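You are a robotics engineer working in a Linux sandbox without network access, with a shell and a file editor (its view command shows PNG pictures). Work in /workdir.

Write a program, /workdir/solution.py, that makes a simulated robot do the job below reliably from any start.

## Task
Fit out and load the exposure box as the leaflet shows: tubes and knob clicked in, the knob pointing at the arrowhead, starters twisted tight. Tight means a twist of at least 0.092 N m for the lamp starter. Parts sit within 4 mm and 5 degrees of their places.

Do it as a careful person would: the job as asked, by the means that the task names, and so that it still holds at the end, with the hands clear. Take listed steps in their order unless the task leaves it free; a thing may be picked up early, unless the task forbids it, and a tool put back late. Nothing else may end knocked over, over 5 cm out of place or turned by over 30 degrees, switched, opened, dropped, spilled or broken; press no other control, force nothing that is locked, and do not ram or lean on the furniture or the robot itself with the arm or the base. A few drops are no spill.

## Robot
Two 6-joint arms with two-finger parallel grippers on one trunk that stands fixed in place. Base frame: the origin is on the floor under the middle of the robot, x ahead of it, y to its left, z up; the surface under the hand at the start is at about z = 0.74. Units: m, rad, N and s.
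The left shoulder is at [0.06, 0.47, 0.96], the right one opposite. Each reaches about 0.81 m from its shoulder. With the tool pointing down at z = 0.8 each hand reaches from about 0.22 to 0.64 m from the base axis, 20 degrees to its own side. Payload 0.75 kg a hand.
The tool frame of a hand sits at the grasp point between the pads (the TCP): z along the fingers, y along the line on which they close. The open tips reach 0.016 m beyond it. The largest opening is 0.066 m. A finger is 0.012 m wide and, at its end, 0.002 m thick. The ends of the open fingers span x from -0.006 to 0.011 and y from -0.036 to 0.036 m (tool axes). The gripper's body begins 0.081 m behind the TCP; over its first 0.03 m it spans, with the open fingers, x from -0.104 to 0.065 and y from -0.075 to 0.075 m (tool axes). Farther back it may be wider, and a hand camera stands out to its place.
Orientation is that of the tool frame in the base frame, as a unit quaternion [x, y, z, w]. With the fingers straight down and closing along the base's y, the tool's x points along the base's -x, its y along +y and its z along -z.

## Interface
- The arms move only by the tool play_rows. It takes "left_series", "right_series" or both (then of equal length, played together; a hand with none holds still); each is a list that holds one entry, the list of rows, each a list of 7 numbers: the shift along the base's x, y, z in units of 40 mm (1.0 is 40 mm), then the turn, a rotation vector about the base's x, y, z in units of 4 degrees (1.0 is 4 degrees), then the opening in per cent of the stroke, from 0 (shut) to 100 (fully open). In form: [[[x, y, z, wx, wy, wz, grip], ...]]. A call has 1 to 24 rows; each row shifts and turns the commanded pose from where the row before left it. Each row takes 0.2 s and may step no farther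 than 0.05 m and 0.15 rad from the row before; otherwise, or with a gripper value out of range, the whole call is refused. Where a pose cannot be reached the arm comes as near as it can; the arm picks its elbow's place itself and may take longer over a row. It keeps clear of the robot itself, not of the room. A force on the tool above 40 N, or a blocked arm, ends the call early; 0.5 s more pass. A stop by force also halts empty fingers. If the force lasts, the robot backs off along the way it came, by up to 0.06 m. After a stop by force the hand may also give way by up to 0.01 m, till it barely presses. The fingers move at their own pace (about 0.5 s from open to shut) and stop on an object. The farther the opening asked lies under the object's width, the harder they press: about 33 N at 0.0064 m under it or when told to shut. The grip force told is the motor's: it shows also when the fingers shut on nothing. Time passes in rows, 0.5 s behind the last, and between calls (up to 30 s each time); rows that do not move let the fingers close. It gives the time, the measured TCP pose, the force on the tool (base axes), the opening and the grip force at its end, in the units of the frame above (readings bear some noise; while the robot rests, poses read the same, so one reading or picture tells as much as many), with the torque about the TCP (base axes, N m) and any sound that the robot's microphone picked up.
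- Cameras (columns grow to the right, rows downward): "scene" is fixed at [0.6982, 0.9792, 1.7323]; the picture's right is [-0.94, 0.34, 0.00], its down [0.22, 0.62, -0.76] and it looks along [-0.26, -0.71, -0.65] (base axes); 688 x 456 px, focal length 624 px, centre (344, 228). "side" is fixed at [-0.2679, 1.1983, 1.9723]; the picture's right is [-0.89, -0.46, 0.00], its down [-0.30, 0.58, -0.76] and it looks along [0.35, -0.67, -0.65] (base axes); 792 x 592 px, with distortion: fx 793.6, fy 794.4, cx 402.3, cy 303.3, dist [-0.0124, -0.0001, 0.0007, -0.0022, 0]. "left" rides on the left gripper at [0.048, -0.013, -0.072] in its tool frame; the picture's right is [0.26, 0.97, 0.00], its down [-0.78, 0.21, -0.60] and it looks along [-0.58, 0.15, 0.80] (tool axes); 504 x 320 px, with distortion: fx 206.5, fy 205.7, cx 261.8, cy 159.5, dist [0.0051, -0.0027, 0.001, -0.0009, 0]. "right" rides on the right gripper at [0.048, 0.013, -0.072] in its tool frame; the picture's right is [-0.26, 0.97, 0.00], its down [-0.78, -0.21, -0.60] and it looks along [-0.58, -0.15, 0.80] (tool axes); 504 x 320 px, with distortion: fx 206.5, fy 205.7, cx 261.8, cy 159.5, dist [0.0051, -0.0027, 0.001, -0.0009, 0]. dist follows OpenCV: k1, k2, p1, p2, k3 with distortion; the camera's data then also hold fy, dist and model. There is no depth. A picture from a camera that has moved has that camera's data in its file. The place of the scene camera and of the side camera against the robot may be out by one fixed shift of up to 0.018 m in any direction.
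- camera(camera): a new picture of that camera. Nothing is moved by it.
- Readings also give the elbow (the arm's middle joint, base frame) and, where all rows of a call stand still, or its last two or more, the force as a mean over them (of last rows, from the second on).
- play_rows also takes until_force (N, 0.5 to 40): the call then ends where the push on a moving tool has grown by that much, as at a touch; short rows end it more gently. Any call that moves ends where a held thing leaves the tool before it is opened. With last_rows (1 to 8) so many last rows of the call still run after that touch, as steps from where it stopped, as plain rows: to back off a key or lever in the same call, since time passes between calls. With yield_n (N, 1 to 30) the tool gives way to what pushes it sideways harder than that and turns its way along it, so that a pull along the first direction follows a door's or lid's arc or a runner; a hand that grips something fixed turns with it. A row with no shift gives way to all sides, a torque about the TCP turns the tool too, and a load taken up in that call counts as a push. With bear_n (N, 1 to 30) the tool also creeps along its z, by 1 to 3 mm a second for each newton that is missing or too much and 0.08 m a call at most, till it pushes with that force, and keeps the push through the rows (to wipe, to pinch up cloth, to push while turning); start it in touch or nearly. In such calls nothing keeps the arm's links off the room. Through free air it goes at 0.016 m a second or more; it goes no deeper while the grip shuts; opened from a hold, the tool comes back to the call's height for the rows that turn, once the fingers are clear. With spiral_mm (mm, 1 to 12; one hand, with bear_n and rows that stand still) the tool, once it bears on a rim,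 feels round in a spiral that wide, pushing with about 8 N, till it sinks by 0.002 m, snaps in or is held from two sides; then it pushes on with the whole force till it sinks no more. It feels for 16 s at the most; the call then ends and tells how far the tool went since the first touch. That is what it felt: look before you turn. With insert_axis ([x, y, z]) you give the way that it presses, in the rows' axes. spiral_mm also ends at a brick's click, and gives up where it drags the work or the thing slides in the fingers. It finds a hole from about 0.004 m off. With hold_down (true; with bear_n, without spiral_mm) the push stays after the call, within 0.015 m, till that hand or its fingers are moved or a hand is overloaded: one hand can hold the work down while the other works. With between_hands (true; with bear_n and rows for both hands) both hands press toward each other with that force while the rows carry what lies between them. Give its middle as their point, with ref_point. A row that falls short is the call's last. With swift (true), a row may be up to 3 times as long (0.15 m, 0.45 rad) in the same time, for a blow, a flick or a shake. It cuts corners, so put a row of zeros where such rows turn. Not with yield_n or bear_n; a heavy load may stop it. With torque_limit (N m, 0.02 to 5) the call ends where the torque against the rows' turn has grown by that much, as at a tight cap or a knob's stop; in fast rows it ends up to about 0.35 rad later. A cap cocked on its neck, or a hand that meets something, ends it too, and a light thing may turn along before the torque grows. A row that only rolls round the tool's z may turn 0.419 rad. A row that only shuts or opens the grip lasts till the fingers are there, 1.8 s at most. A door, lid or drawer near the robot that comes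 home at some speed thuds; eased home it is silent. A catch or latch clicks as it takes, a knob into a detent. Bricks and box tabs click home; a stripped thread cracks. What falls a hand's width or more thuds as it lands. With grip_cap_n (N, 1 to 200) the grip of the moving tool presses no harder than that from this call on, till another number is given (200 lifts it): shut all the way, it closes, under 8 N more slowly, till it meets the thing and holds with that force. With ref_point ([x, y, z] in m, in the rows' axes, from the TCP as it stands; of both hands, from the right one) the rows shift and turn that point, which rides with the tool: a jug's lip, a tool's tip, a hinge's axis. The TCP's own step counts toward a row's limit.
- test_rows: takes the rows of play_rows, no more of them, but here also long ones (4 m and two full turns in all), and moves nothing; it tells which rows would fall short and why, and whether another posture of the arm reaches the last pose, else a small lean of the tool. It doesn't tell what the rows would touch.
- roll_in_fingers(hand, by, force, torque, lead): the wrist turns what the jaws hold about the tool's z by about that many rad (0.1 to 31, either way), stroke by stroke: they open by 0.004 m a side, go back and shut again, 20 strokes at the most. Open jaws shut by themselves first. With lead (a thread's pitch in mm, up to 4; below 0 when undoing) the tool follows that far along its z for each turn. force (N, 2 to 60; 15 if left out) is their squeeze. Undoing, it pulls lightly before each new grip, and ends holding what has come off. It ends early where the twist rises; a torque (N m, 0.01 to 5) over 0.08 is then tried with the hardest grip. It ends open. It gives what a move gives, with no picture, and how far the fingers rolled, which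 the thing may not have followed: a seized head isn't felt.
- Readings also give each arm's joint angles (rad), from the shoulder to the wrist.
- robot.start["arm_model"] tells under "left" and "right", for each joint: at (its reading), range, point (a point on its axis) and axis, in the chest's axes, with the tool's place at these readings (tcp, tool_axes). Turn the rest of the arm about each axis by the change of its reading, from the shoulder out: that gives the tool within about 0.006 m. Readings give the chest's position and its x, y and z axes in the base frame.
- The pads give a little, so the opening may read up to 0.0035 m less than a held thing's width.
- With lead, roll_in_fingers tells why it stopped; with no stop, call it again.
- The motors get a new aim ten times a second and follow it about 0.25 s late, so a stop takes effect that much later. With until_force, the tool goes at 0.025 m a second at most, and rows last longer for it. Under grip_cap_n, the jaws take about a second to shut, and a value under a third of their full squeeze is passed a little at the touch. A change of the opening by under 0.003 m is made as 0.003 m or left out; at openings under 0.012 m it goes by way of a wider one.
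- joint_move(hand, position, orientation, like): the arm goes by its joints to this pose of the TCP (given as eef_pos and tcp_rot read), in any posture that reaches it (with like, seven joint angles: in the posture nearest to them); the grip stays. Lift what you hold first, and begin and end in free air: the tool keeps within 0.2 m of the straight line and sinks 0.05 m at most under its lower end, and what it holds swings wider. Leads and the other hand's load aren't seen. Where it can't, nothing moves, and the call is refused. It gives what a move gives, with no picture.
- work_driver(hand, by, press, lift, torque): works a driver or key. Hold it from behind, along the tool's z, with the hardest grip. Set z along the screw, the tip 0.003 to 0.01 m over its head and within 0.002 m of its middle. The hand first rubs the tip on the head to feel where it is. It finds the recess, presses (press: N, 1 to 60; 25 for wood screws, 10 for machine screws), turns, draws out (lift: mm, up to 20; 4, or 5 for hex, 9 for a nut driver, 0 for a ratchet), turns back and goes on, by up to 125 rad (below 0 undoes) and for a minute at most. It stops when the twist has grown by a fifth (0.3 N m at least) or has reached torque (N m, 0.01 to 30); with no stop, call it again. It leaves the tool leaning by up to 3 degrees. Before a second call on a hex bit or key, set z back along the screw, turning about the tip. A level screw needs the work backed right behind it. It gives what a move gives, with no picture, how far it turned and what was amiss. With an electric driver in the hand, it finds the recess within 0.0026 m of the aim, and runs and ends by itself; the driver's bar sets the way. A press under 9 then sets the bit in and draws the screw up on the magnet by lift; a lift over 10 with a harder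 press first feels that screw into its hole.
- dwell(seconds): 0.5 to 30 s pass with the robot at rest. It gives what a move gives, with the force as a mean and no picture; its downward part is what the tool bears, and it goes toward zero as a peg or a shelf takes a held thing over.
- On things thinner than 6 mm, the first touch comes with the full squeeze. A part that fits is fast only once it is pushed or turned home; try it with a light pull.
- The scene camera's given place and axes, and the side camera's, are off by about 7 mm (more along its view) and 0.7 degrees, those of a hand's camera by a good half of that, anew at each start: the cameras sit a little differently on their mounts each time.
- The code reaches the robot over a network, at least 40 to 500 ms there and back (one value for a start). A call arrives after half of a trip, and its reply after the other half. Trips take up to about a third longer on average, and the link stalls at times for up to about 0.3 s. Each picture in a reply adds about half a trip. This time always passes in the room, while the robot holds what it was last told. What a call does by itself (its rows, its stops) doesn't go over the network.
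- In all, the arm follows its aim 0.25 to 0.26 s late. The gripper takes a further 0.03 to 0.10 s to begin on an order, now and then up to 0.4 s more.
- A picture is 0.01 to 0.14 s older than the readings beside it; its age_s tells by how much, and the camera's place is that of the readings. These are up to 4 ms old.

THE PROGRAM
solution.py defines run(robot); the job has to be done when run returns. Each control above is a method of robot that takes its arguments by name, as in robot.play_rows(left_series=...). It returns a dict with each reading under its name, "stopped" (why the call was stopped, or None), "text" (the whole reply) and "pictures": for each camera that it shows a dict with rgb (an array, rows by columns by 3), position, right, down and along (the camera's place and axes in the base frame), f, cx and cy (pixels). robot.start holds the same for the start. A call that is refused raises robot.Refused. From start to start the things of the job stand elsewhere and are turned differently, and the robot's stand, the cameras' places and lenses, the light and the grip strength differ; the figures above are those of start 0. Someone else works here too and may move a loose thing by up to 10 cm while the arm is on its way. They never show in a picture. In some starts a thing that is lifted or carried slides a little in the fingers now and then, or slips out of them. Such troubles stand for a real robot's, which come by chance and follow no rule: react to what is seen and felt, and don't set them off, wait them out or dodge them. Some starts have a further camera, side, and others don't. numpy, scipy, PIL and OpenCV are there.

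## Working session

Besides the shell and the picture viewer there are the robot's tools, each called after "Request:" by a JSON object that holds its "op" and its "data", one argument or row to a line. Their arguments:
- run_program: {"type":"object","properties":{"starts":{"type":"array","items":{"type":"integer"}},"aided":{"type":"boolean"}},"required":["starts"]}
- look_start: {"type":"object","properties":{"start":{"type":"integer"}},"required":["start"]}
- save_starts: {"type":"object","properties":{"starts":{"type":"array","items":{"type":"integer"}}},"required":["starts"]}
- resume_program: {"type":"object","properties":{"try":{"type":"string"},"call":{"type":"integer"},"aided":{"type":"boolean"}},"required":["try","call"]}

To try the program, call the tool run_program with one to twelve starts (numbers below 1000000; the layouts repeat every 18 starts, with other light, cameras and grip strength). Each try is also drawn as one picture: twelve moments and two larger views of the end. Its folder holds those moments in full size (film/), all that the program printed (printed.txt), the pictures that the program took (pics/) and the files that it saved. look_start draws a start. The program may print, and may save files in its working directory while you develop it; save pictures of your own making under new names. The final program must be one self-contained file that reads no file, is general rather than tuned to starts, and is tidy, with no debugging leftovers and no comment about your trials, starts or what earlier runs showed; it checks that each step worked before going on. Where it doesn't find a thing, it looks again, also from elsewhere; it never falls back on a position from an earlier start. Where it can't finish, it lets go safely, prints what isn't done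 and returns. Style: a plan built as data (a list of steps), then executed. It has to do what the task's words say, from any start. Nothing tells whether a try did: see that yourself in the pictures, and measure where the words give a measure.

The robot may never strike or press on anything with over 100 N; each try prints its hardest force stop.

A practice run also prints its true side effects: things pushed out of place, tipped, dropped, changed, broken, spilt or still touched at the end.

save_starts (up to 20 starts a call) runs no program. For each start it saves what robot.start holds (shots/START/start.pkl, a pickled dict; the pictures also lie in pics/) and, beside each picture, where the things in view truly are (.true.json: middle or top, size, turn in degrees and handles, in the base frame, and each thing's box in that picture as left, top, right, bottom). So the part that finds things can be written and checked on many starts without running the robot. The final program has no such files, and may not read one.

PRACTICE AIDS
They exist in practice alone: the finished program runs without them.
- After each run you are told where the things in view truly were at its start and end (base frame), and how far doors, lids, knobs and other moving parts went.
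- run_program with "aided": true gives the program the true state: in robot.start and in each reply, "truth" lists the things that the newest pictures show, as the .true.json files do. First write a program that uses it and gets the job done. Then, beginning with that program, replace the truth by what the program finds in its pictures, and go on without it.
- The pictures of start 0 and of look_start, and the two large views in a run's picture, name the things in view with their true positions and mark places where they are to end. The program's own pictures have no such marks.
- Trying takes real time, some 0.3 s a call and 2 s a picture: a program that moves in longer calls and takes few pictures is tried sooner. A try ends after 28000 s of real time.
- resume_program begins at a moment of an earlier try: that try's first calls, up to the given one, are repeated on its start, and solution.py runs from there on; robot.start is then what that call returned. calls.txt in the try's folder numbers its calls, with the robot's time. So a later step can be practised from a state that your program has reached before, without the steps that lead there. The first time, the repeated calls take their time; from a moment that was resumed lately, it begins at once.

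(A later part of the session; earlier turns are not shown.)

```bash
cd /workdir && cat src/50_room.py src/60_motion.py
```

```text
# ---------------------------------------------------------------------------------------------------------------
# What is known of the room
# ---------------------------------------------------------------------------------------------------------------


@dataclass
class Looks:
    """How a kind of thing is found: by a patch of one colour, and by the ways in which it can rest."""
    count: int
    colour: str
    patch: tuple
    areas: tuple
    reach: float
    enough: float
    rests: np.ndarray


def headings(rest, count, span=2 * np.pi):
    return turn(Z, np.arange(count) * span / count) @ rest


def tipped_weights(degrees, count, span=2 * np.pi):
    return headings(shift(z=22) @ turn(Y, degrees * DEG) @ shift(z=-10), count, span)


LOOKS = {
    'box': Looks(1, 'teal', (0, 0, 45), (8000, 90000), 70, 0.3, headings(shift(), 24)),
    'tube': Looks(3, 'lilac', (0, 0, 0), (500, 3200), 15, 0.42, headings(shift(z=9) @ LYING, 24, np.pi)),
    'starter': Looks(3, 'green', (0, 0, 9), (25, 500), 8, 0.38,
                     np.vstack([headings(shift(z=10.5) @ LYING, 16), [shift(z=18), shift(z=18) @ DOWN]])),
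    'knob': Looks(1, 'black', (0, 0, 12), (350, 1600), 6, 0.46, headings(shift(), 18)),
    'glass': Looks(1, 'dark', SUN, (150, 800), 4, 0.3, headings(shift(), 120)),
    'screen': Looks(1, 'pink', (0, 0, 3), (2500, 16000), 30, 0.3, headings(shift(), 18, np.pi)),
    'pad': Looks(1, 'brown', (0, 0, 45), (250, 2600), 15, 0.18, headings(shift(), 18, np.pi)),
    'weight': Looks(2, 'red', (0, 0, 15), (700, 3200), 9, 0.42, headings(shift(), 1)),
}
# A thing that fell may rest on any of these levels, and a weight may lean there or stand on its rim.
LEVELS = (0, 10, 22, 34, 46, 58, 70, 82, 94, 104)
TUMBLES = {'weight': np.vstack([tipped_weights(22, 8), tipped_weights(45, 12), tipped_weights(67, 16),
                                tipped_weights(90, 12, np.pi)])}
PARTS = [kind for kind in LOOKS if kind != 'box']
GRID = np.stack(np.meshgrid(np.arange(150, 800, 5.0), np.arange(-700, 700, 5.0), 0.0, indexing='ij'), -1)[:, :, 0]


def correlation(a, b, weights):
    a, b = (x - (x * weights).sum(-1, keepdims=True) / (weights.sum(-1, keepdims=True) + 1e-6) for x in (a, b))
    return (a * b * weights).sum(-1) / np.sqrt((a * a * weights).sum(-1) * (b * b * weights).sum(-1) + 1)


def print_match(view, poses):
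    """For each pose of the glass, how well the picture has both the sun's disc and the print's strokes, up to 1."""
    pixels = view.project(transform(poses, PRINT_POINTS))
    scale = view.focal[X] / max(place(inverse(view.pose) @ poses[0])[Z], 60)
    light, free = np.log(view.smooth.mean(2) + 0.05), sample(view.free, pixels)
    strokes = cv2.morphologyEx(light, cv2.MORPH_BLACKHAT, np.ones((int(6 * scale + 3) | 1,) * 2))
    strokes = cv2.GaussianBlur(np.minimum(strokes, 0.4), (0, 0), scale)
    in_sun = norm(PRINT_POINTS - SUN) < 1.35 * SUN_RADIUS
    disc = np.maximum(correlation(PRINT_INK, -sample(light, pixels), free * in_sun), 0)
    return disc * correlation(PRINT_INK, sample(strokes, pixels), free * ~in_sun) * np.minimum(2 * free.mean(1), 1)


def by_the_print(view, pose, axes):
    """The glass's pose, slid along two of its axes till its print matches; None if that doesn't show."""
    slides = np.zeros((15 ** 2, 3))
    for reach in 14, 1.75:
        slides[:, axes] = list(product(np.linspace(-reach, reach, 15), repeat=2))
        poses = pose @ shift(*slides.T)
        matches = print_match(view, poses)
        pose = poses[matches.argmax()]
    return pose if matches.max() > 0.3 else None


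def line_angle(view, pose):
    """By how much the knob's line, which is lighter than both its flanks, is turned from the x axis of this pose."""
    along, across = np.linspace(2.5, 12, 20), np.arange(-50, 51) / 10
    strip = np.stack(np.meshgrid(along, across, 16.8, indexing='ij'), -1).reshape(-1, 3)
    light, angle = np.log(view.smooth.mean(2) + 0.05), 0.0
    for angles in circle(60), np.zeros(1), np.zeros(1):
        profiles = sample(light, view.project(transform(pose @ turn(Z, angle + angles), strip)))
        profiles = profiles.reshape(len(angles), len(along), -1)
        slopes = profiles[..., 12:] - profiles[..., :-12]
        rising, falling = slopes[..., :-32], -slopes[..., 32:]
        best = np.minimum(rising, falling).mean(1).max(1).argmax()
        middles = across[22:-22][(rising + falling)[best].argmax(1)]
        good = np.abs(middles - np.polyval(np.polyfit(along, middles, 1), along)).argsort()[:17]
        angle += angles[best] + np.arctan(np.polyfit(along[good], middles[good], 1)[0])
    return angle


def lamp_offset(view, pose):
    """By how much the tube's lilac part is slid along the z axis of this pose."""
    eye = place(inverse(pose) @ view.pose)
    along, slides = np.arange(-300, 300) / 4, np.arange(-52, 53) / 4
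    skin = turn(Z, np.arctan2(eye[Y], eye[X]) + np.linspace(-0.8, 0.8, 7))[:, None] @ shift(7.9, 0, along)
    pixels = view.project(transform(pose, place(skin)))
    votes = ((2 * sample(view.colour('lilac'), pixels) - 1) * sample(view.free, pixels)).mean(0)
    return slides[((np.abs(along - slides[:, None]) < 58) @ votes - 0.1 * np.abs(slides)).argmax()]


def scored_fit(view, kind, pose, spread, frame=None, others=(), reaches=(6, 4, 3, 2.5)):
    """Fits a thing that is at about this pose; gives the pose, a score up to 1 and the share in sight."""
    pose, met = fit(view, SHAPES[kind], pose, spread, frame, others, reaches)
    if kind == 'glass' and (found := by_the_print(view, pose, [X, Y])) is not None:
        pose, met = fit(view, SHAPES[kind], found, spread, frame, others, reaches[-2:])
    if kind == 'knob':
        pose = pose @ turn(Z, line_angle(view, pose))
    if kind == 'tube':
        pose = pose @ shift(z=lamp_offset(view, pose))
    scores, seen = agreement(view, SHAPES[kind], pose, others=others)
    score = scores[0] / max(seen, 0.3)
    if kind == 'glass':
        score = max(score, print_match(view, pose[None])[0])
    return pose, 0.6 * score + 0.4 * met.mean(), seen


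def ground(things, spots):
    """The height of the table, or of the highest of the things, at each spot."""
    return np.max([thing.heights(spots) for thing in things], 0, initial=0)


def around(point, radius):
    return point + place(shift(*np.meshgrid(*2 * [np.linspace(-radius, radius, 55)]))).reshape(-1, 3)


def dropped(thing, others):
    """The pose in which a level thing comes to rest on the others: that with its middle as low as can be."""
    spots, middle = around(thing.middle, thing.shape.radius), shift(*thing.middle)
    spots = spots[thing.heights(spots, -1) < 1000]
    rise, x_slope, y_slope = linprog([1, 0, 0], -np.c_[np.ones(len(spots)), (spots - thing.middle)[:, :2]],
                                     thing.heights(spots, -1) - ground(others, spots),
                                     bounds=[(None, None), (-0.6, 0.6), (-0.6, 0.6)]).x
    return middle @ from_vector([0, 0, rise, y_slope, -x_slope, 0]) @ inverse(middle) @ thing.pose


def refine(view, kind, pose, others):
    """The scored fit of a thing at rest. What is near the table lies flat on it or, if a tube, on its low rest."""
    axis = pose[:3, Z]
    flat = UP * np.sign(axis[Z]) if abs(axis[Z]) > 0.7 else unit(axis * (1, 1, 0))
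    level = displaced(pose, np.r_[0, 0, 0, np.cross(axis, flat)])
    bottom = transform(level, SHAPES[kind].points)[:, Z].min()
    if kind in TUMBLES and (bottom > FLOOR_Z - 1.5 or angle_between(axis, flat) > 0.2):
        return scored_fit(view, kind, pose, (8, 8, 5, 0.12, 0.12, 0.15), others=others)
    if bottom > FLOOR_Z - 1.5:
        return scored_fit(view, kind, pose, (8, 8, 2.5, 0.04, 0.04, 0.15), others=others)
    close = norm(place(pose) - place(view.pose)) < 220
    spread = (8, 8, 3.0 if kind == 'tube' else 1.5 if close else 0.2, 0.007, 0.007, 0.15)
    return scored_fit(view, kind, shift(z=2.3 * (kind == 'tube') - bottom) @ level, spread, others=others)


def best_matches(view, kind, poses, others):
    """The few poses that agree best with the picture, after small shifts and turns."""
    shape, reach = SHAPES[kind], LOOKS[kind].reach
    matches = [best_match(view, shape, [pose], reach, 9, others) for pose in poses]
    for score, pose in sorted(matches, key=lambda match: -match[0])[:4]:
        if score > 0.05:
            for angle, share in (5 * DEG, 1 / 4), (1.5 * DEG, 1 / 12):
                turned = [displaced(pose, [0, 0, 0, 0, 0, angle * k]) for k in (0, -1, 1)]
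                pose = best_match(view, shape, turned, share * reach, 7, others)[1]
            yield pose


def search(view, kind, seed, others=(), level=0.0, fallen=False):
    """Like refine, for a thing of which only the place of its patch is known."""
    looks, pixel = LOOKS[kind], view.project([seed])

    def on_the_ray(rests):
        patches = transform(rests, [looks.patch])[:, 0]
        spots = np.array([view.on_level(pixel, level + height)[0] for height in patches[:, Z]])
        return shift(*(spots - patches).T) @ rests

    poses = on_the_ray(looks.rests)
    if kind == 'glass':
        matches = print_match(view, poses)
        poses = poses[(matches == matches.max()) & (matches > 0.4)]
    if level:
        rested = [(pose, dropped(Thing(kind, pose), others)) for pose in poses]
        poses = [rest for pose, rest in rested if abs(transform(rest - pose, [looks.patch])[0, Z]) < 7]
    if kind != 'glass':
        poses = list(best_matches(view, kind, poses, others))
    if fallen and kind in TUMBLES:
        poses += best_matches(view, kind, on_the_ray(TUMBLES[kind]), others)
    return max((refine(view, kind, pose, others) for pose in poses), key=lambda result: result[1],
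               default=(np.eye(4), -1.0, 0.0))


def dark_discs(view, height):
    """The middles of what looks like the sun of the glass on that level."""
    spots = cv2.resize(GRID, None, fx=2.5, fy=2.5) + height * UP
    local = transform(inverse(view.pose), spots)
    light = np.log(sample(view.smooth.mean(2), view.pixels(local)) + 0.05)
    disc = cv2.circle(np.ones((15, 15), np.float32), (7, 7), int(SUN_RADIUS / 2), 0, -1)
    match = np.pad(cv2.matchTemplate(light, disc, cv2.TM_CCOEFF_NORMED), 7)
    seen = (sample(view.free, view.pixels(local)) > 0.5) & (local[..., Z] > 50) & (norm(local) < 700)
    return spots[seen & (match > 0.65) & (match == cv2.dilate(match, np.ones((9, 9))))]


def patches_of(view, kind, level=0.0, known=()):
    looks = LOOKS[kind]
    height = level + transform(looks.rests[0], [looks.patch])[0, Z]
    seeds = dark_discs(view, height) if kind == 'glass' else blobs(view, looks.colour, height, looks.areas, known)
    return [seed for seed in seeds if (GRID[0, 0] < seed)[:2].all() and (seed < GRID[-1, -1] + (150, 0, 0))[:2].all()]


def doubt_of(view, thing):
    """Grows with the distance and the slant at which the thing is seen."""
    ray = place(view.pose) - thing.middle
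    return norm(ray) / max(unit(ray)[Z], 0.1)


class Room:
    def __init__(self):
        self.things = [Thing('stand', np.eye(4), True)]
        self.bare, self.covered = np.zeros((2, *GRID.shape[:2]))
        self.lost, self.misses = {}, []

    def all(self, kind):
        return [thing for thing in self.things if thing.kind == kind]

    def loose(self, kind=None):
        return [thing for thing in self.things if not thing.fitted and kind in (None, thing.kind)]

    def missing(self):
        return [kind for kind in PARTS if len(self.all(kind)) < LOOKS[kind].count]

    def fitted(self, kind):
        return next(thing for thing in self.all(kind) if thing.fitted)

    @property
    def box(self):
        return self.fitted('box')

    def besides(self, *things):
        return [thing for thing in self.things if thing not in things]

    def clearance(self, points, radii=0.0, ignore=(), table=True):
        """The least room, up to 30 mm, around each set of spheres."""
        flat, radii = points.reshape(-1, 3), np.broadcast_to(radii, points.shape[:-1]).ravel()
        room = np.minimum(flat[:, Z] - radii, 30) if table else np.full(len(flat), 30.0)
        for thing in self.besides(*ignore):
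            corners = transform(thing.pose, thing.shape.corners)
            near = np.flatnonzero(flat[:, Z] - radii - corners[:, Z].max() < room)
            outside = np.maximum(corners.min(0) - flat[near], flat[near] - corners.max(0)).max(1) - radii[near]
            near = near[outside < room[near]]
            for part in np.array_split(near, len(near) // 20000 + 1) if len(near) else ():
                local = transform(inverse(thing.pose), flat[part])
                room[part] = np.minimum(room[part], thing.shape.distance(local) - radii[part])
        return room.reshape(points.shape[:-1]).min(-1)

    def note_table(self, view):
        local = transform(inverse(view.pose), GRID)
        for votes, colour in (self.bare, 'table'), (self.covered, 'wood'):
            chance = cv2.medianBlur(view.colour(colour) * view.free, 5)
            votes += (sample(chance, view.pixels(local)) > 0.5) & (local[..., Z] > 50) & (norm(local) < 600)

    def open_table(self):
        """The cells of the grid that lie well within what was seen of the table's top."""
        rim = cv2.morphologyEx((self.bare > 2 * self.covered + 1).astype(np.uint8), cv2.MORPH_CLOSE, np.ones((7, 7)))
        return cv2.erode(rim, np.ones((3, 3)), borderValue=0) > 0

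    def on_open_table(self, points):
        cells = np.clip(np.rint((points - GRID[0, 0])[..., :2] / 5).astype(int), 0, np.array(self.bare.shape) - 1)
        return self.open_table()[cells[..., X], cells[..., Y]]

    def over_the_box(self, point):
        return ground([self.box], point[None])[0] > 0

    def taken(self, point, margin):
        """Whether the point lies in a fitted thing, or within the outer measures of a loose one."""
        for thing in self.things:
            local = transform(inverse(thing.pose), [point])
            outside = np.abs(local - thing.shape.middle) - np.ptp(thing.shape.corners, axis=0) / 2
            if (thing.shape.distance(local)[0] if thing.fitted else outside.max()) < margin:
                return True
        return False

    def recheck(self, view, thing, wanted):
        """Corrects the pose of a loose thing that shows well, or forgets it if it has gone."""
        others, doubt = self.besides(thing), doubt_of(view, thing)
        if doubt > min(max(thing.doubt, 280), 700):
            return
        if agreement(view, thing.shape, thing.pose, others=others)[1] < (0.1 if wanted else 0.8):
            return
        results = [refine(view, thing.kind, pose, others)
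                   for pose in (thing.pose, best_match(view, thing.shape, [thing.pose], 12, 13, others)[1])]
        if thing.fallen and thing.kind in TUMBLES:
            results += [search(view, thing.kind, seed, others, level, True) for level in LEVELS
                        for seed in patches_of(view, thing.kind, level) if norm(seed - thing.middle) < 45]
        pose, score, _ = max(results, key=lambda result: result[1] + 0.04 * (result is results[0]))
        if score > LOOKS[thing.kind].enough:
            thing.pose, thing.doubt = pose, doubt
        else:
            self.things.remove(thing)

    def discover(self, view, kind, level, fallen):
        """Gives each unknown thing of a kind that seems to rest at about this level, with its score."""
        others = [thing for thing in self.things if thing.fitted or level]
        for seed in patches_of(view, kind, level, self.all(kind) if fallen else ()):
            local = transform(inverse(view.pose), [seed])
            if (view.hidden(local, others) | view.hidden(2 * local, self.all(kind)))[0] or self.taken(seed, 2):
                continue
            if level and ground(others, around(seed, SHAPES[kind].radius)).max() < level - 7:
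                continue
            pose, score, seen = search(view, kind, seed, others, level, fallen)
            thing = Thing(kind, pose, fallen=fallen)
            thing.doubt = doubt_of(view, thing) / seen ** 2 if seen > 0.6 else np.inf
            if score > LOOKS[kind].enough and thing.doubt < 900 and not self.taken(thing.middle, 3 if level else 7):
                yield score, thing

    def update(self, view, kinds=PARTS, wanted=None):
        self.note_table(view)
        for thing in self.loose():
            self.recheck(view, thing, thing is wanted)
        for kind in kinds:
            fallen = kind in self.lost and kind in self.missing()
            found = [result for level in (LEVELS if fallen else [0])
                     for result in self.discover(view, kind, level, fallen)]
            for _, thing in sorted(found, key=lambda result: -result[0]):
                local = transform(inverse(view.pose), [thing.middle])
                if not view.hidden(2 * local, self.all(kind))[0]:
                    self.things.append(thing)
# ---------------------------------------------------------------------------------------------------------------
# Moving through free air and looking
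# ---------------------------------------------------------------------------------------------------------------

PARKED = np.array([0.0, -0.35, 1.95, 0.0, 1.5, 0.0])
SIGHT_LINE = unit(np.array([0.0, -0.36, 1.0]))


def has_hold(arm):
    return abs(arm.gap - arm.grasp.width + 1.5) < 4


def moving_spheres(arm):
    """The hand and what it holds, in the tool frame."""
    centres, radii = hand_spheres(arm.gap)
    if arm.held:
        points = transform(arm.held.pose, arm.held.shape.points[::max(1, len(arm.held.shape.points) // 120)])
        centres, radii = np.vstack([centres, points]), np.r_[radii, np.zeros(len(points))]
    return centres, radii


def raised(arm, joints, height):
    """The joints with the shoulder lifted until the tool is about that high."""
    tool = place(arm.pose(joints))
    angle = max(0.0, height - tool[Z]) / norm(tool[:2] - place(arm.base)[:2])
    return np.clip(joints + angle * np.array([0, -1, 0, 0, np.cos(joints[3]), 0]), JOINT_LOW - 0.1, JOINT_HIGH + 0.05)


def rows_through(corners, pace):
    """Joints for each row of a move through the corners that starts and ends gently."""
    fine = np.vstack([np.linspace(a, b, 30) for a, b in zip(corners, corners[1:])])
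    poses = forward(fine)
    steps = difference(poses[1:], poses[:-1])
    efforts = norm(steps[:, :3]) / pace, norm(steps[:, 3:]) / 0.125, np.abs(np.diff(fine[:, 2])) / 0.125
    effort = np.r_[0, np.cumsum(np.max(efforts, 0) + 1e-9)]
    speeds = np.ones(int(effort[-1]) + 3)
    speeds[[1, -2]], speeds[[0, -1]] = 0.7, 0.35
    marks = np.cumsum(speeds) / speeds.sum() * effort[-1]
    return np.stack([np.interp(marks, effort, column) for column in fine.T], -1)


def straightened(arm, start, end):
    """Joints between two postures that keep the tool as near the straight line as the arm can."""
    joints = np.linspace(start, end, 7)
    tools = arm.pose(joints)
    bulges = np.linspace(*place(tools[[0, -1]]), len(joints)) - place(tools)
    for share in 1.0, 0.5:
        straight = arm.solve(shift(*share * bulges.T) @ tools)[1:-1]
        in_range = joint_margin(straight).min() > min(joint_margin(joints).min(), 0)
        if in_range and norm(straight - joints[1:-1]).max() < 1:
            return start, *straight, end
    return start, end


def clear_way(arm, room, joints):
    """The corners of the lowest way to the joints that is clear. A load is not swung out beyond the table."""
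    centres, radii = moving_spheres(arm)
    ends = room.clearance(transform(arm.pose(np.array([arm.joints, joints])), centres), radii)
    ways = []
    for height in range(0, 400, 30):
        aloft = raised(arm, arm.joints, height), raised(arm, joints, height)
        corners = [arm.joints, *(straightened(arm, *aloft) if arm.held else aloft), joints]
        poses = arm.pose(rows_through(corners, 10.0))
        gone = norm(place(poses)[:, None] - place(poses[[0, -1]]))
        needed = np.minimum((ends - 4 + gone / 6).min(1), 20)
        ways.append(((room.clearance(transform(poses, centres), radii) - needed).min(), corners))
        if ways[-1][0] >= 0:
            break
    spare, corners = max(ways, key=lambda way: way[0])
    if spare < -15:
        raise Setback('there is no clear way for the arm')
    return corners


def travel(arm, room, joints):
    """Goes to the joints. Friction alone can stop a stretched arm, so after a stop it goes on, slowly, once."""
    for pace in 28.0 if arm.held else 38.0, 12.0:
        stopped = arm.drive(rows_through(clear_way(arm, room, joints), pace))['stopped']
        if arm.held and (not has_hold(arm) or 'left the tool' in (stopped or '')):
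            raise Setback(f'the {arm.held.kind} slipped from the fingers')
        if not stopped:
            return
    raise Setback(f'the arm was stopped on its way ({stopped})')


def is_parked(arm):
    return np.abs(arm.joints - PARKED).max() < 0.1


def make_way(arms, room, worker=None):
    """Parks the arms that have nothing to do."""
    for arm in arms:
        if arm is not worker and not is_parked(arm):
            travel(arm, room, PARKED)


def handiest(arms, room, point):
    """The arm that is best placed to look at a point; the other is parked."""
    arm = min(arms, key=lambda arm: norm(point - place(arm.base)) - 250 * (not is_parked(arm)))
    make_way(arms, room, arm)
    return arm


def look(arm, room, point, distance, heading=None, steepness=1.0, floor=0.0):
    """Takes a picture of a point from above, if asked with the picture's top toward a heading."""
    slants = np.vstack([[np.eye(4)]] + [turn(Z, circle(10)) @ turn(Y, slant * DEG) @ turn(Z, -circle(10))
                                        for slant in (12, 24, 36, 48)])
    rays = combine(slants, turn(Z, circle(24)) @ DOWN)
    cameras = shift(*point) @ rays @ shift(z=-distance) @ turn(X, np.arcsin(SIGHT_LINE[Y]))
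    tools = cameras @ inverse(arm.mount)
    joints = arm.solve(tools)
    cost = steepness * (angle_between(rays[:, :3, Z], -UP) / 0.4) ** 2 + 0.3 * norm(joints - arm.joints)
    if heading is not None:
        cost += 4 * angle_between(-cameras[:, :2, Y], np.array([np.cos(heading), np.sin(heading)]))
    usable = np.flatnonzero((joint_margin(joints) > 0.05) & (place(tools)[:, Z] > floor))
    centres, radii = moving_spheres(arm)
    for index in usable[cost[usable].argsort()]:
        if room.clearance(transform(tools[index], centres), radii) >= 22:
            travel(arm, room, joints[index])
            return arm.view()
    return None
```

```bash
cd /workdir && cat src/65_survey.py src/70_planning.py
```

```text
# ---------------------------------------------------------------------------------------------------------------
# Finding the things, and the arms' own errors
# ---------------------------------------------------------------------------------------------------------------

AHEAD = shift(z=60)
ARM_SPREAD = np.r_[np.array([1, 1.5, 1.5, 3, 3, 3]) * DEG, [5, 5, 8], [0.3 * DEG] * 3]
# Looks as (x, y, distance, heading in degrees). BOX_LOOKS are in the box's frame, TABLE_LOOKS as for the left arm.
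FIRST_LOOKS = [(430, 0, 430, 0), (430, 0, 430, 180), (600, 0, 430, 180), (600, 150, 430, 180), (430, 250, 430, 90),
               (430, -250, 430, 270), (650, -150, 430, 0), (300, 0, 430, 180)]
BOX_LOOKS = [(0, -20, 280, 180), (0, -90, 190, 250), (0, 60, 200, 180), (-20, -90, 160, 130), (0, 40, 170, 90),
             (0, -60, 200, 20), (20, 40, 170, -40), (0, -90, 170, -90)]
TABLE_LOOKS = [(600, 170, 300, 180), (620, 420, 300, 180), (450, 420, 300, 180), (430, 260, 330, 270),
               (280, 420, 300, 180), (260, 260, 330, 250), (250, 60, 300, 180)]


def calibrate(arms, box):
    """Solves for the joints' zeros, the shoulders' poses and the box's place from all sightings of the box."""
    tables = [[np.array(column) for column in zip(*arm.sightings)] for arm in arms]
    spread = np.r_[np.tile(ARM_SPREAD, len(arms)), 100, 100, 0.5]

    def unpack(x):
        x = x * spread
        return ([(part[:6], displaced(arm.told_base, part[6:])) for arm, part in zip(arms, x[:-3].reshape(-1, 12))],
                displaced(box.pose, np.r_[x[-3:-1], 0, 0, 0, x[-1]]))

    def residuals(x):
        (errors, box_pose), parts = unpack(x), [x]
        for arm, (zero, base), (joints, cameras, weights) in (row for row in zip(arms, errors, tables) if row[2]):
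            misses = to_vector(inverse(base @ forward(joints + zero) @ AHEAD) @ box_pose @ cameras
                               @ inverse(arm.mount) @ AHEAD)
            misses = (weights @ misses[..., None])[..., 0]
            parts.append((misses / (1 + (misses ** 2).sum(1, keepdims=True) / 25) ** 0.25).ravel())
        return np.concatenate(parts)

    errors, box.pose = unpack(least_squares(residuals, np.zeros(len(spread))).x)
    for arm, (zero, base) in zip(arms, errors):
        arm.zero, arm.base = zero, base


def sight_box(arms, arm, room, view):
    """Fits the box to a picture, if enough of it shows, and learns from that."""
    shape, pose = room.box.shape, room.box.pose
    view.pose = arm.pose(view.joints) @ arm.mount
    if agreement(view, shape, pose)[1] < (0.25 if arm.sightings else 0.5):
        return
    if len(arm.sightings) < 3:
        poses = [displaced(pose, [0, 0, 0, 0, 0, angle * DEG]) for angle in np.linspace(-15, 15, 11)]
        pose = best_match(view, shape, poses, 25 if arm.sightings else 60, 21)[1]
    pose, met = fit(view, shape, pose, (10, 10, 15, 0.08, 0.08, 0.08), reaches=(14, 10, 6, 4, 3, 2.5))
    if met.mean() > 0.26:
        points, _, normals, _, _ = visible_edges(view, shape, pose, ())
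        slopes = edge_slopes(view, transform(pose, points), normals, view.pose @ inverse(arm.mount) @ AHEAD)
        doubt = inverse(slopes.T @ slopes / 12 + 1e-4 * np.eye(6)) + np.diag(np.repeat([0.4, 0.15 * DEG], 3) ** 2)
        arm.sightings.append((view.joints, inverse(pose) @ view.pose, np.linalg.cholesky(inverse(doubt)).T))
        calibrate(arms, room.box)


def find_box(view):
    for seed in patches_of(view, 'box'):
        pose, score, seen = search(view, 'box', seed)
        if score > LOOKS['box'].enough and seen > 0.6:
            return shift(*place(pose)[:2]) @ turn(Z, np.arctan2(pose[Y, X], pose[X, X]))
    return None


def find_leaflet(views, box):
    """The leaflet leans back behind the box; its foot and sides are sought as borders between paper and table."""
    inner = np.array([(0, y, 12) for y in range(-195, 196, 15)]
                     + [(0, y, z) for y in (-198, 198) for z in range(20, 130, 12)], float)
    outer = inner + np.where(inner[:, 2:] == 12, (10, 0, -22), np.sign(inner) * (0, 24, 0))
    best, spans = (0.0, box.pose @ shift(x=280)), np.array([200, 240, 0.6])
    for count in 25, 9, 9:
        x, y, angle = (np.linspace(-span, span, count) for span in spans)
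        poses = combine(best[1] @ shift(*np.meshgrid(x, y)), turn(Z, angle[::1 + count // 20]))
        inside, outside = (transform(poses @ turn(Y, 36 * DEG), points) for points in (inner, outer))
        score = sum((sample(view.colour('paper') * view.free, view.project(inside))
                     * sample(view.colour('table') * view.free, view.project(outside))).mean(1) for view in views)
        best, spans = (score.max(), poses[score.argmax()]), spans * 3 / count
    return best[1] @ turn(Y, 36 * DEG) if best[0] > 0.6 else None


def survey(arms, room):
    """Finds the box and the leaflet from high up, then lets each arm look at the box and over its side."""
    first, views = arms[-1], []
    for arm in arms:
        arm.drive(rows_through([arm.joints, raised(arm, arm.joints, 300), raised(arm, PARKED, 300)], 38))
    for x, y, distance, heading in FIRST_LOOKS:
        if view := look(first, room, (x, y, 0), distance, heading * DEG, floor=285):
            views.append((first, view))
            if not room.all('box') and (pose := find_box(view)) is not None:
                room.things.append(Thing('box', pose, True))
            if room.all('box'):
                sight_box(arms, first, room, view)
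        if len(first.sightings) >= 2 and len(views) >= 3:
            if (pose := find_leaflet(reposed(views), room.box)) is not None:
                room.things.append(Thing('leaflet', pose, True))
                break
    if not first.sightings:
        raise Failure('the box was not found')
    for arm in arms[::-1]:
        for number, (x, y, distance, heading) in enumerate(BOX_LOOKS * 2):
            if number >= len(BOX_LOOKS) and len(arm.sightings) >= 6:
                break
            point = transform(room.box.pose, [(x, y, 30)])[0]
            distance, floor = (distance, 90) if arm.sightings else (300, 170)
            if view := look(arm, room, point, distance, -heading * DEG * arm.outward, 0.4, floor):
                views.append((arm, view))
                sight_box(arms, arm, room, view)
        for x, y, distance, heading in TABLE_LOOKS:
            if view := look(arm, room, (x, y * arm.outward, 0), distance, heading * DEG * arm.outward, floor=120):
                views.append((arm, view))
                sight_box(arms, arm, room, view)
        travel(arm, room, PARKED)
    if (pose := find_leaflet(reposed(views), room.box)) is not None:
        room.things = room.besides(*room.all('leaflet')) + [Thing('leaflet', pose, True)]
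    for view in reposed(views)[::-1]:
        room.update(view)
    look_for(arms, room, room.missing())


def look_for(arms, room, kinds, near=None, most=None):
    """Looks over the table from more places, first around a point, while things of these kinds are missing."""
    spots = np.array([(x, y, 0) for x in (290, 450, 610) for y in (-520, -370, -220, -70, 70, 220, 370, 520)], float)
    if near is None:
        near = np.mean([thing.middle for thing in room.loose()] + [place(room.box.pose)], 0)
    spots = [near * (1, 1, 0)] * 2 + sorted(spots, key=lambda spot: norm(spot - near)) * 2
    for number, spot in enumerate(spots[:most]):
        if not set(kinds) & set(room.missing()):
            break
        arm = handiest(arms, room, spot)
        if view := look(arm, room, spot, 270, np.pi + (number % 2 + number // 26) * 1.6 * arm.outward, floor=110):
            room.update(view, kinds)


def follow_box(room, view):
    """Finds how the box has been shifted, if at all, and lets the parts that are fitted in it go along."""
    box, fits = room.box, []
    parts = [thing for thing in room.things if thing.fitted and thing.kind in PARTS]
    for reach in 0, 25, 110:
        poses = [displaced(box.pose, [0, 0, 0, 0, 0, angle]) for angle in np.linspace(-reach, reach, 13) / 200]
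        pose = best_match(view, box.shape, poses, reach, 25)[1] if reach else box.pose
        others = [Thing(part.kind, pose @ inverse(box.pose) @ part.pose) for part in parts]
        fits.append(fit(view, box.shape, pose, (10, 10, 1, 0.003, 0.003, 0.08), None, others, (14, 10, 6, 4, 3, 2.5)))
    pose, met = max(fits, key=lambda result: result[1].sum())
    change = difference(pose, box.pose) * ON_THE_LEVEL
    shifted = met.mean() > 0.2 and norm(change * (1, 1, 0, 0, 0, 150)) > 3
    motion = displaced(box.pose, shifted * change) @ inverse(box.pose)
    for thing in box, *parts:
        thing.pose = motion @ thing.pose
    return motion


def take_stock(arms, room, kind, goal):
    """Looks again at the box, where a part that was lost may have fallen into its place, and where it was last."""
    if view := look(handiest(arms, room, room.box.middle), room, room.box.middle, 300, floor=110):
        fallen = Thing(kind, follow_box(room, view) @ goal)
        if kind in room.missing():
            room.things.append(fallen)
        room.update(view, [kind], fallen)
    if (spot := room.lost.get(kind)) is not None:
        if view := look(handiest(arms, room, spot), room, spot, 230, floor=110):
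            room.update(view, [kind])


def reposed(views):
    """The pictures, with their cameras' poses by what is now known of the arms."""
    for arm, view in views:
        view.pose = arm.pose(view.joints) @ arm.mount
    return [view for _, view in views]
# ---------------------------------------------------------------------------------------------------------------
# Choosing grasps, and places to set a thing down where one grasp can't take it all the way
# ---------------------------------------------------------------------------------------------------------------

PAD_MIDDLE = 3.0
TILTS, STEEP_TILTS = (0, -12, 12, -24, 24, -34, 34), (-45, 45, -56, 56)
STEEPEST = 36 * DEG
REGRASP_COST = 1.6


@dataclass(eq=False)
class Grasp:
    """The tool's pose in a thing's frame, and the gap on and around the thing. A makeshift only serves to move it."""
    pose: np.ndarray
    width: float
    opening: float
    cost: float
    makeshift: bool


def grasps(frames, depth, width, opening, cost=0.0, makeshift=False, tilts=TILTS):
    """Grasps down the frames' z that close along their y, with the origin that far beyond the TCP."""
    leans = DOWN @ turn(Y, np.array(tilts) * DEG) @ shift(-PAD_MIDDLE, 0, -depth)
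    return [Grasp(pose, width, opening, cost, makeshift) for pose in combine(frames, leans)]


def by_the_bars(x, y, z, width, ways):
    """Grasps on the bars of a frame, best on the middle of a long one."""
    def bar(places, heading, cost, makeshift):
        frames = combine(combine(ways, np.array([shift(*spot, z) for spot in places])), turn(Z, circle(2) + heading))
        return grasps(frames, 10, width, width + 15, cost, makeshift)
    return (bar([(x, 0)], np.pi / 2, 0, False) + bar([(0, y)], 0, 1.5, True)
            + bar([(x, -y / 3), (x, y / 3)], np.pi / 2, 2.5, True))


ACROSS, BAND = inverse(LYING), shift(z=10)
GRASPS = {
    'tube': (grasps(ACROSS, 11, 16, 28) + grasps(ACROSS, 12.5, 16, 23, 1.0, True)
             + grasps(shift(z=[-27, 27]) @ ACROSS, 12.5, 16, 23, 2.0, True)),
    'starter': (grasps(BAND, 11, 21, 34) + grasps(BAND, 11, 21, 34, 0, True, (*STEEP_TILTS, -135, 135))
                + grasps(shift(z=[-5, 5]) @ ACROSS, 10, 21, 32, 0.1, True) + grasps(ACROSS, 12.5, 21, 27, 1.5, True)
                + grasps(turn(X, np.pi / 2) @ HALF_TURNS, 10, 36, 46, 1.0, True, [0])
                + grasps(turn(X, np.pi) @ BAND, 11, 21, 34, 0, True)),
    'knob': (grasps(shift(z=11) @ HALF_TURNS, 11, 30, 44)
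             + grasps(shift(z=11) @ turn(Z, np.delete(circle(24), [0, 12])), 11, 30, 42, 0.15)),
    'glass': by_the_bars(73, 99, 12.5, 10, HALF_TURNS),
    'screen': by_the_bars(54.5, 80.5, 23, 18, NO_TURN),
    'pad': grasps(shift(z=38) @ HALF_TURNS, 5, 14, 32) + grasps(shift(z=38) @ turn(Z, circle(4)[1::2]), 7, 49, 62, 0.7),
    'weight': (grasps(shift(z=11), 9, 44, 60) + grasps(shift(z=14), 11, 44, 53, 1.0, True)
               + grasps(shift(z=13), 6, 44, 56, 0.4, True, (*STEEP_TILTS, -90, 90))
               + grasps(shift(z=10) @ turn(X, np.pi / 2), 14, 20, 32, 1.0, True)),
}
# The turns that leave a thing looking the same.
TWINS = {'tube': combine(turn(Z, circle(36)), turn(X, circle(2))), 'starter': turn(Z, circle(24)), 'knob': NO_TURN,
         'glass': NO_TURN, 'screen': HALF_TURNS, 'pad': HALF_TURNS,
         'weight': combine(turn(Z, circle(24)), shift(z=10) @ turn(X, circle(2)) @ shift(z=-10))}
# Of the ways in which a thing can rest, every so-manyth is tried for setting it down.
REST_STEPS = {'tube': 4, 'starter': 2, 'knob': 6, 'glass': 10, 'screen': 3, 'pad': 3, 'weight': 1}


def grasp_costs(arm, room, thing, poses, grasp, opening):
    """For each pose of the thing: how awkward the grasp is there, and the best pose of the tool."""
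    tools = poses[:, None] @ TWINS[thing.kind] @ grasp.pose
    tilt = angle_between(tools[..., :3, Z], -UP)
    costs = np.where(tilt < 58 * DEG, (tilt / 0.6) ** 2, np.inf)
    joints = arm.solve(lifted(tools[np.isfinite(costs)], 25))
    margin = joint_margin(joints)
    costs[np.isfinite(costs)] += np.where(margin > 0, np.exp(-margin / 0.12), np.inf) + 0.04 * np.abs(joints[:, 5])
    costs += np.exp(arm.overload(tools, thing.kind, place(poses)[:, None]) / 14)
    for miss in room.misses:
        costs += 1.5 * (norm((tools - miss)[..., :3, :] * (25, 25, 25, 1)).max(-1) < 10)
    if len(poses) > 1:
        np.put_along_axis(costs, costs.argsort(1)[:, 6:], np.inf, 1)
    usable = np.isfinite(costs)
    if usable.any():
        centres, radii = hand_spheres(opening)
        spheres = transform(tools[usable], centres)
        radii = radii + 8 * (radii > 0)
        low, free = (spheres[..., Z] - radii).min(1), room.clearance(spheres, radii, [thing], table=False)
        costs[usable] += np.where((free > 0) & (low > -1.5), 2 * np.exp(-np.abs(free) / 2.5) + np.maximum(0.5 - low, 0),
                                  np.inf)
    return costs.min(1), tools[np.arange(len(poses)), costs.argmin(1)]


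def resting_places(arms, room, thing, goal):
    """Poses well within the bare table: some that both arms reach, and some on the way to the goal."""
    inland = 5 * cv2.distanceTransform(room.open_table().astype(np.uint8), cv2.DIST_L2, 3)[::2, ::3]
    spots, brink = GRID[::2, ::3][inland > 0], 2 * np.maximum(45 - inland[inland > 0], 0)
    spans = np.array([norm(spots[:, :2] - place(arm.base)[:2]) for arm in arms])
    detour = norm(spots - thing.middle) + 0.5 * norm(spots - place(goal)) + 3 * np.abs(spans.min(0) - 420)
    outline = thing.shape.points[::len(thing.shape.points) // 60]
    places, rests = [], LOOKS[thing.kind].rests[::REST_STEPS[thing.kind]]
    if thing.kind == 'weight' and abs(thing.pose[Z, Z]) < 0.7:
        rests = np.vstack([rests, tipped_weights(45, 6)])  # Left like this, it settles on its face.
    for ranking, rest in product((spans.max(0), detour), rests):
        poses = shift(*spots[(ranking + brink).argsort()[:700]].T) @ rest
        poses = poses[room.on_open_table(transform(poses, 0.9 * outline)).all(-1)]
        poses = poses[room.clearance(transform(poses, outline), 0, [thing], table=False) > 12] if len(poses) else poses
        for _ in range(10 if thing.kind in ('starter', 'weight') and rest[Z, Z] > 0.9 else 3):
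            places += list(poses[:1])
            poses = poses[norm(place(poses) - place(poses[:1])) > 35]
    return np.array(places).reshape(-1, 4, 4)


@dataclass
class Leg:
    """One arm takes the thing at a pose of its tool and leaves it at the end pose."""
    arm: Arm
    grasp: Grasp
    tool: np.ndarray
    end: np.ndarray
    last: bool


def next_leg(arms, room, thing, goal):
    """The first leg of the cheapest way to the goal."""
    holds = list(product(arms, GRASPS[thing.kind]))

    def options(poses, useful, spare=None):
        costs, tools = np.full((len(poses), len(holds)), np.inf), np.zeros((len(poses), len(holds), 4, 4))
        for index in np.flatnonzero(useful):
            arm, grasp = holds[index]
            costs[:, index], tools[:, index] = grasp_costs(arm, room, thing, poses, grasp,
                                                           grasp.width + spare if spare else grasp.opening)
        return costs, tools

    extra = np.array([grasp.cost for _, grasp in holds])
    take, takes = options(thing.pose[None], extra >= 0)
    leave, leaves = options(goal[None], [not grasp.makeshift for _, grasp in holds], 6)
    onward = np.where(angle_between(leaves[..., :3, Z], -UP) < STEEPEST, leave + extra, np.inf)
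    if (take + onward).min() > REGRASP_COST and len(places := resting_places(arms, room, thing, goal)):
        relay, relays = options(places, np.isfinite(take[0]) | (extra < 0.5))
        remaining = (relay + onward).min(1)
        remaining = np.minimum(remaining, (relay + extra + (relay + remaining[:, None]).min(0)).min(1) + REGRASP_COST)
        onward = np.vstack([onward, relay + extra + remaining[:, None] + REGRASP_COST])
        leaves = np.vstack([leaves, relays])
    total = take + onward
    if not np.isfinite(total.min()):
        return None
    where, which = np.unravel_index(total.argmin(), total.shape)
    arm, grasp = holds[which]
    return Leg(arm, grasp, takes[0, which], leaves[where, which] @ inverse(grasp.pose), where == 0)
```

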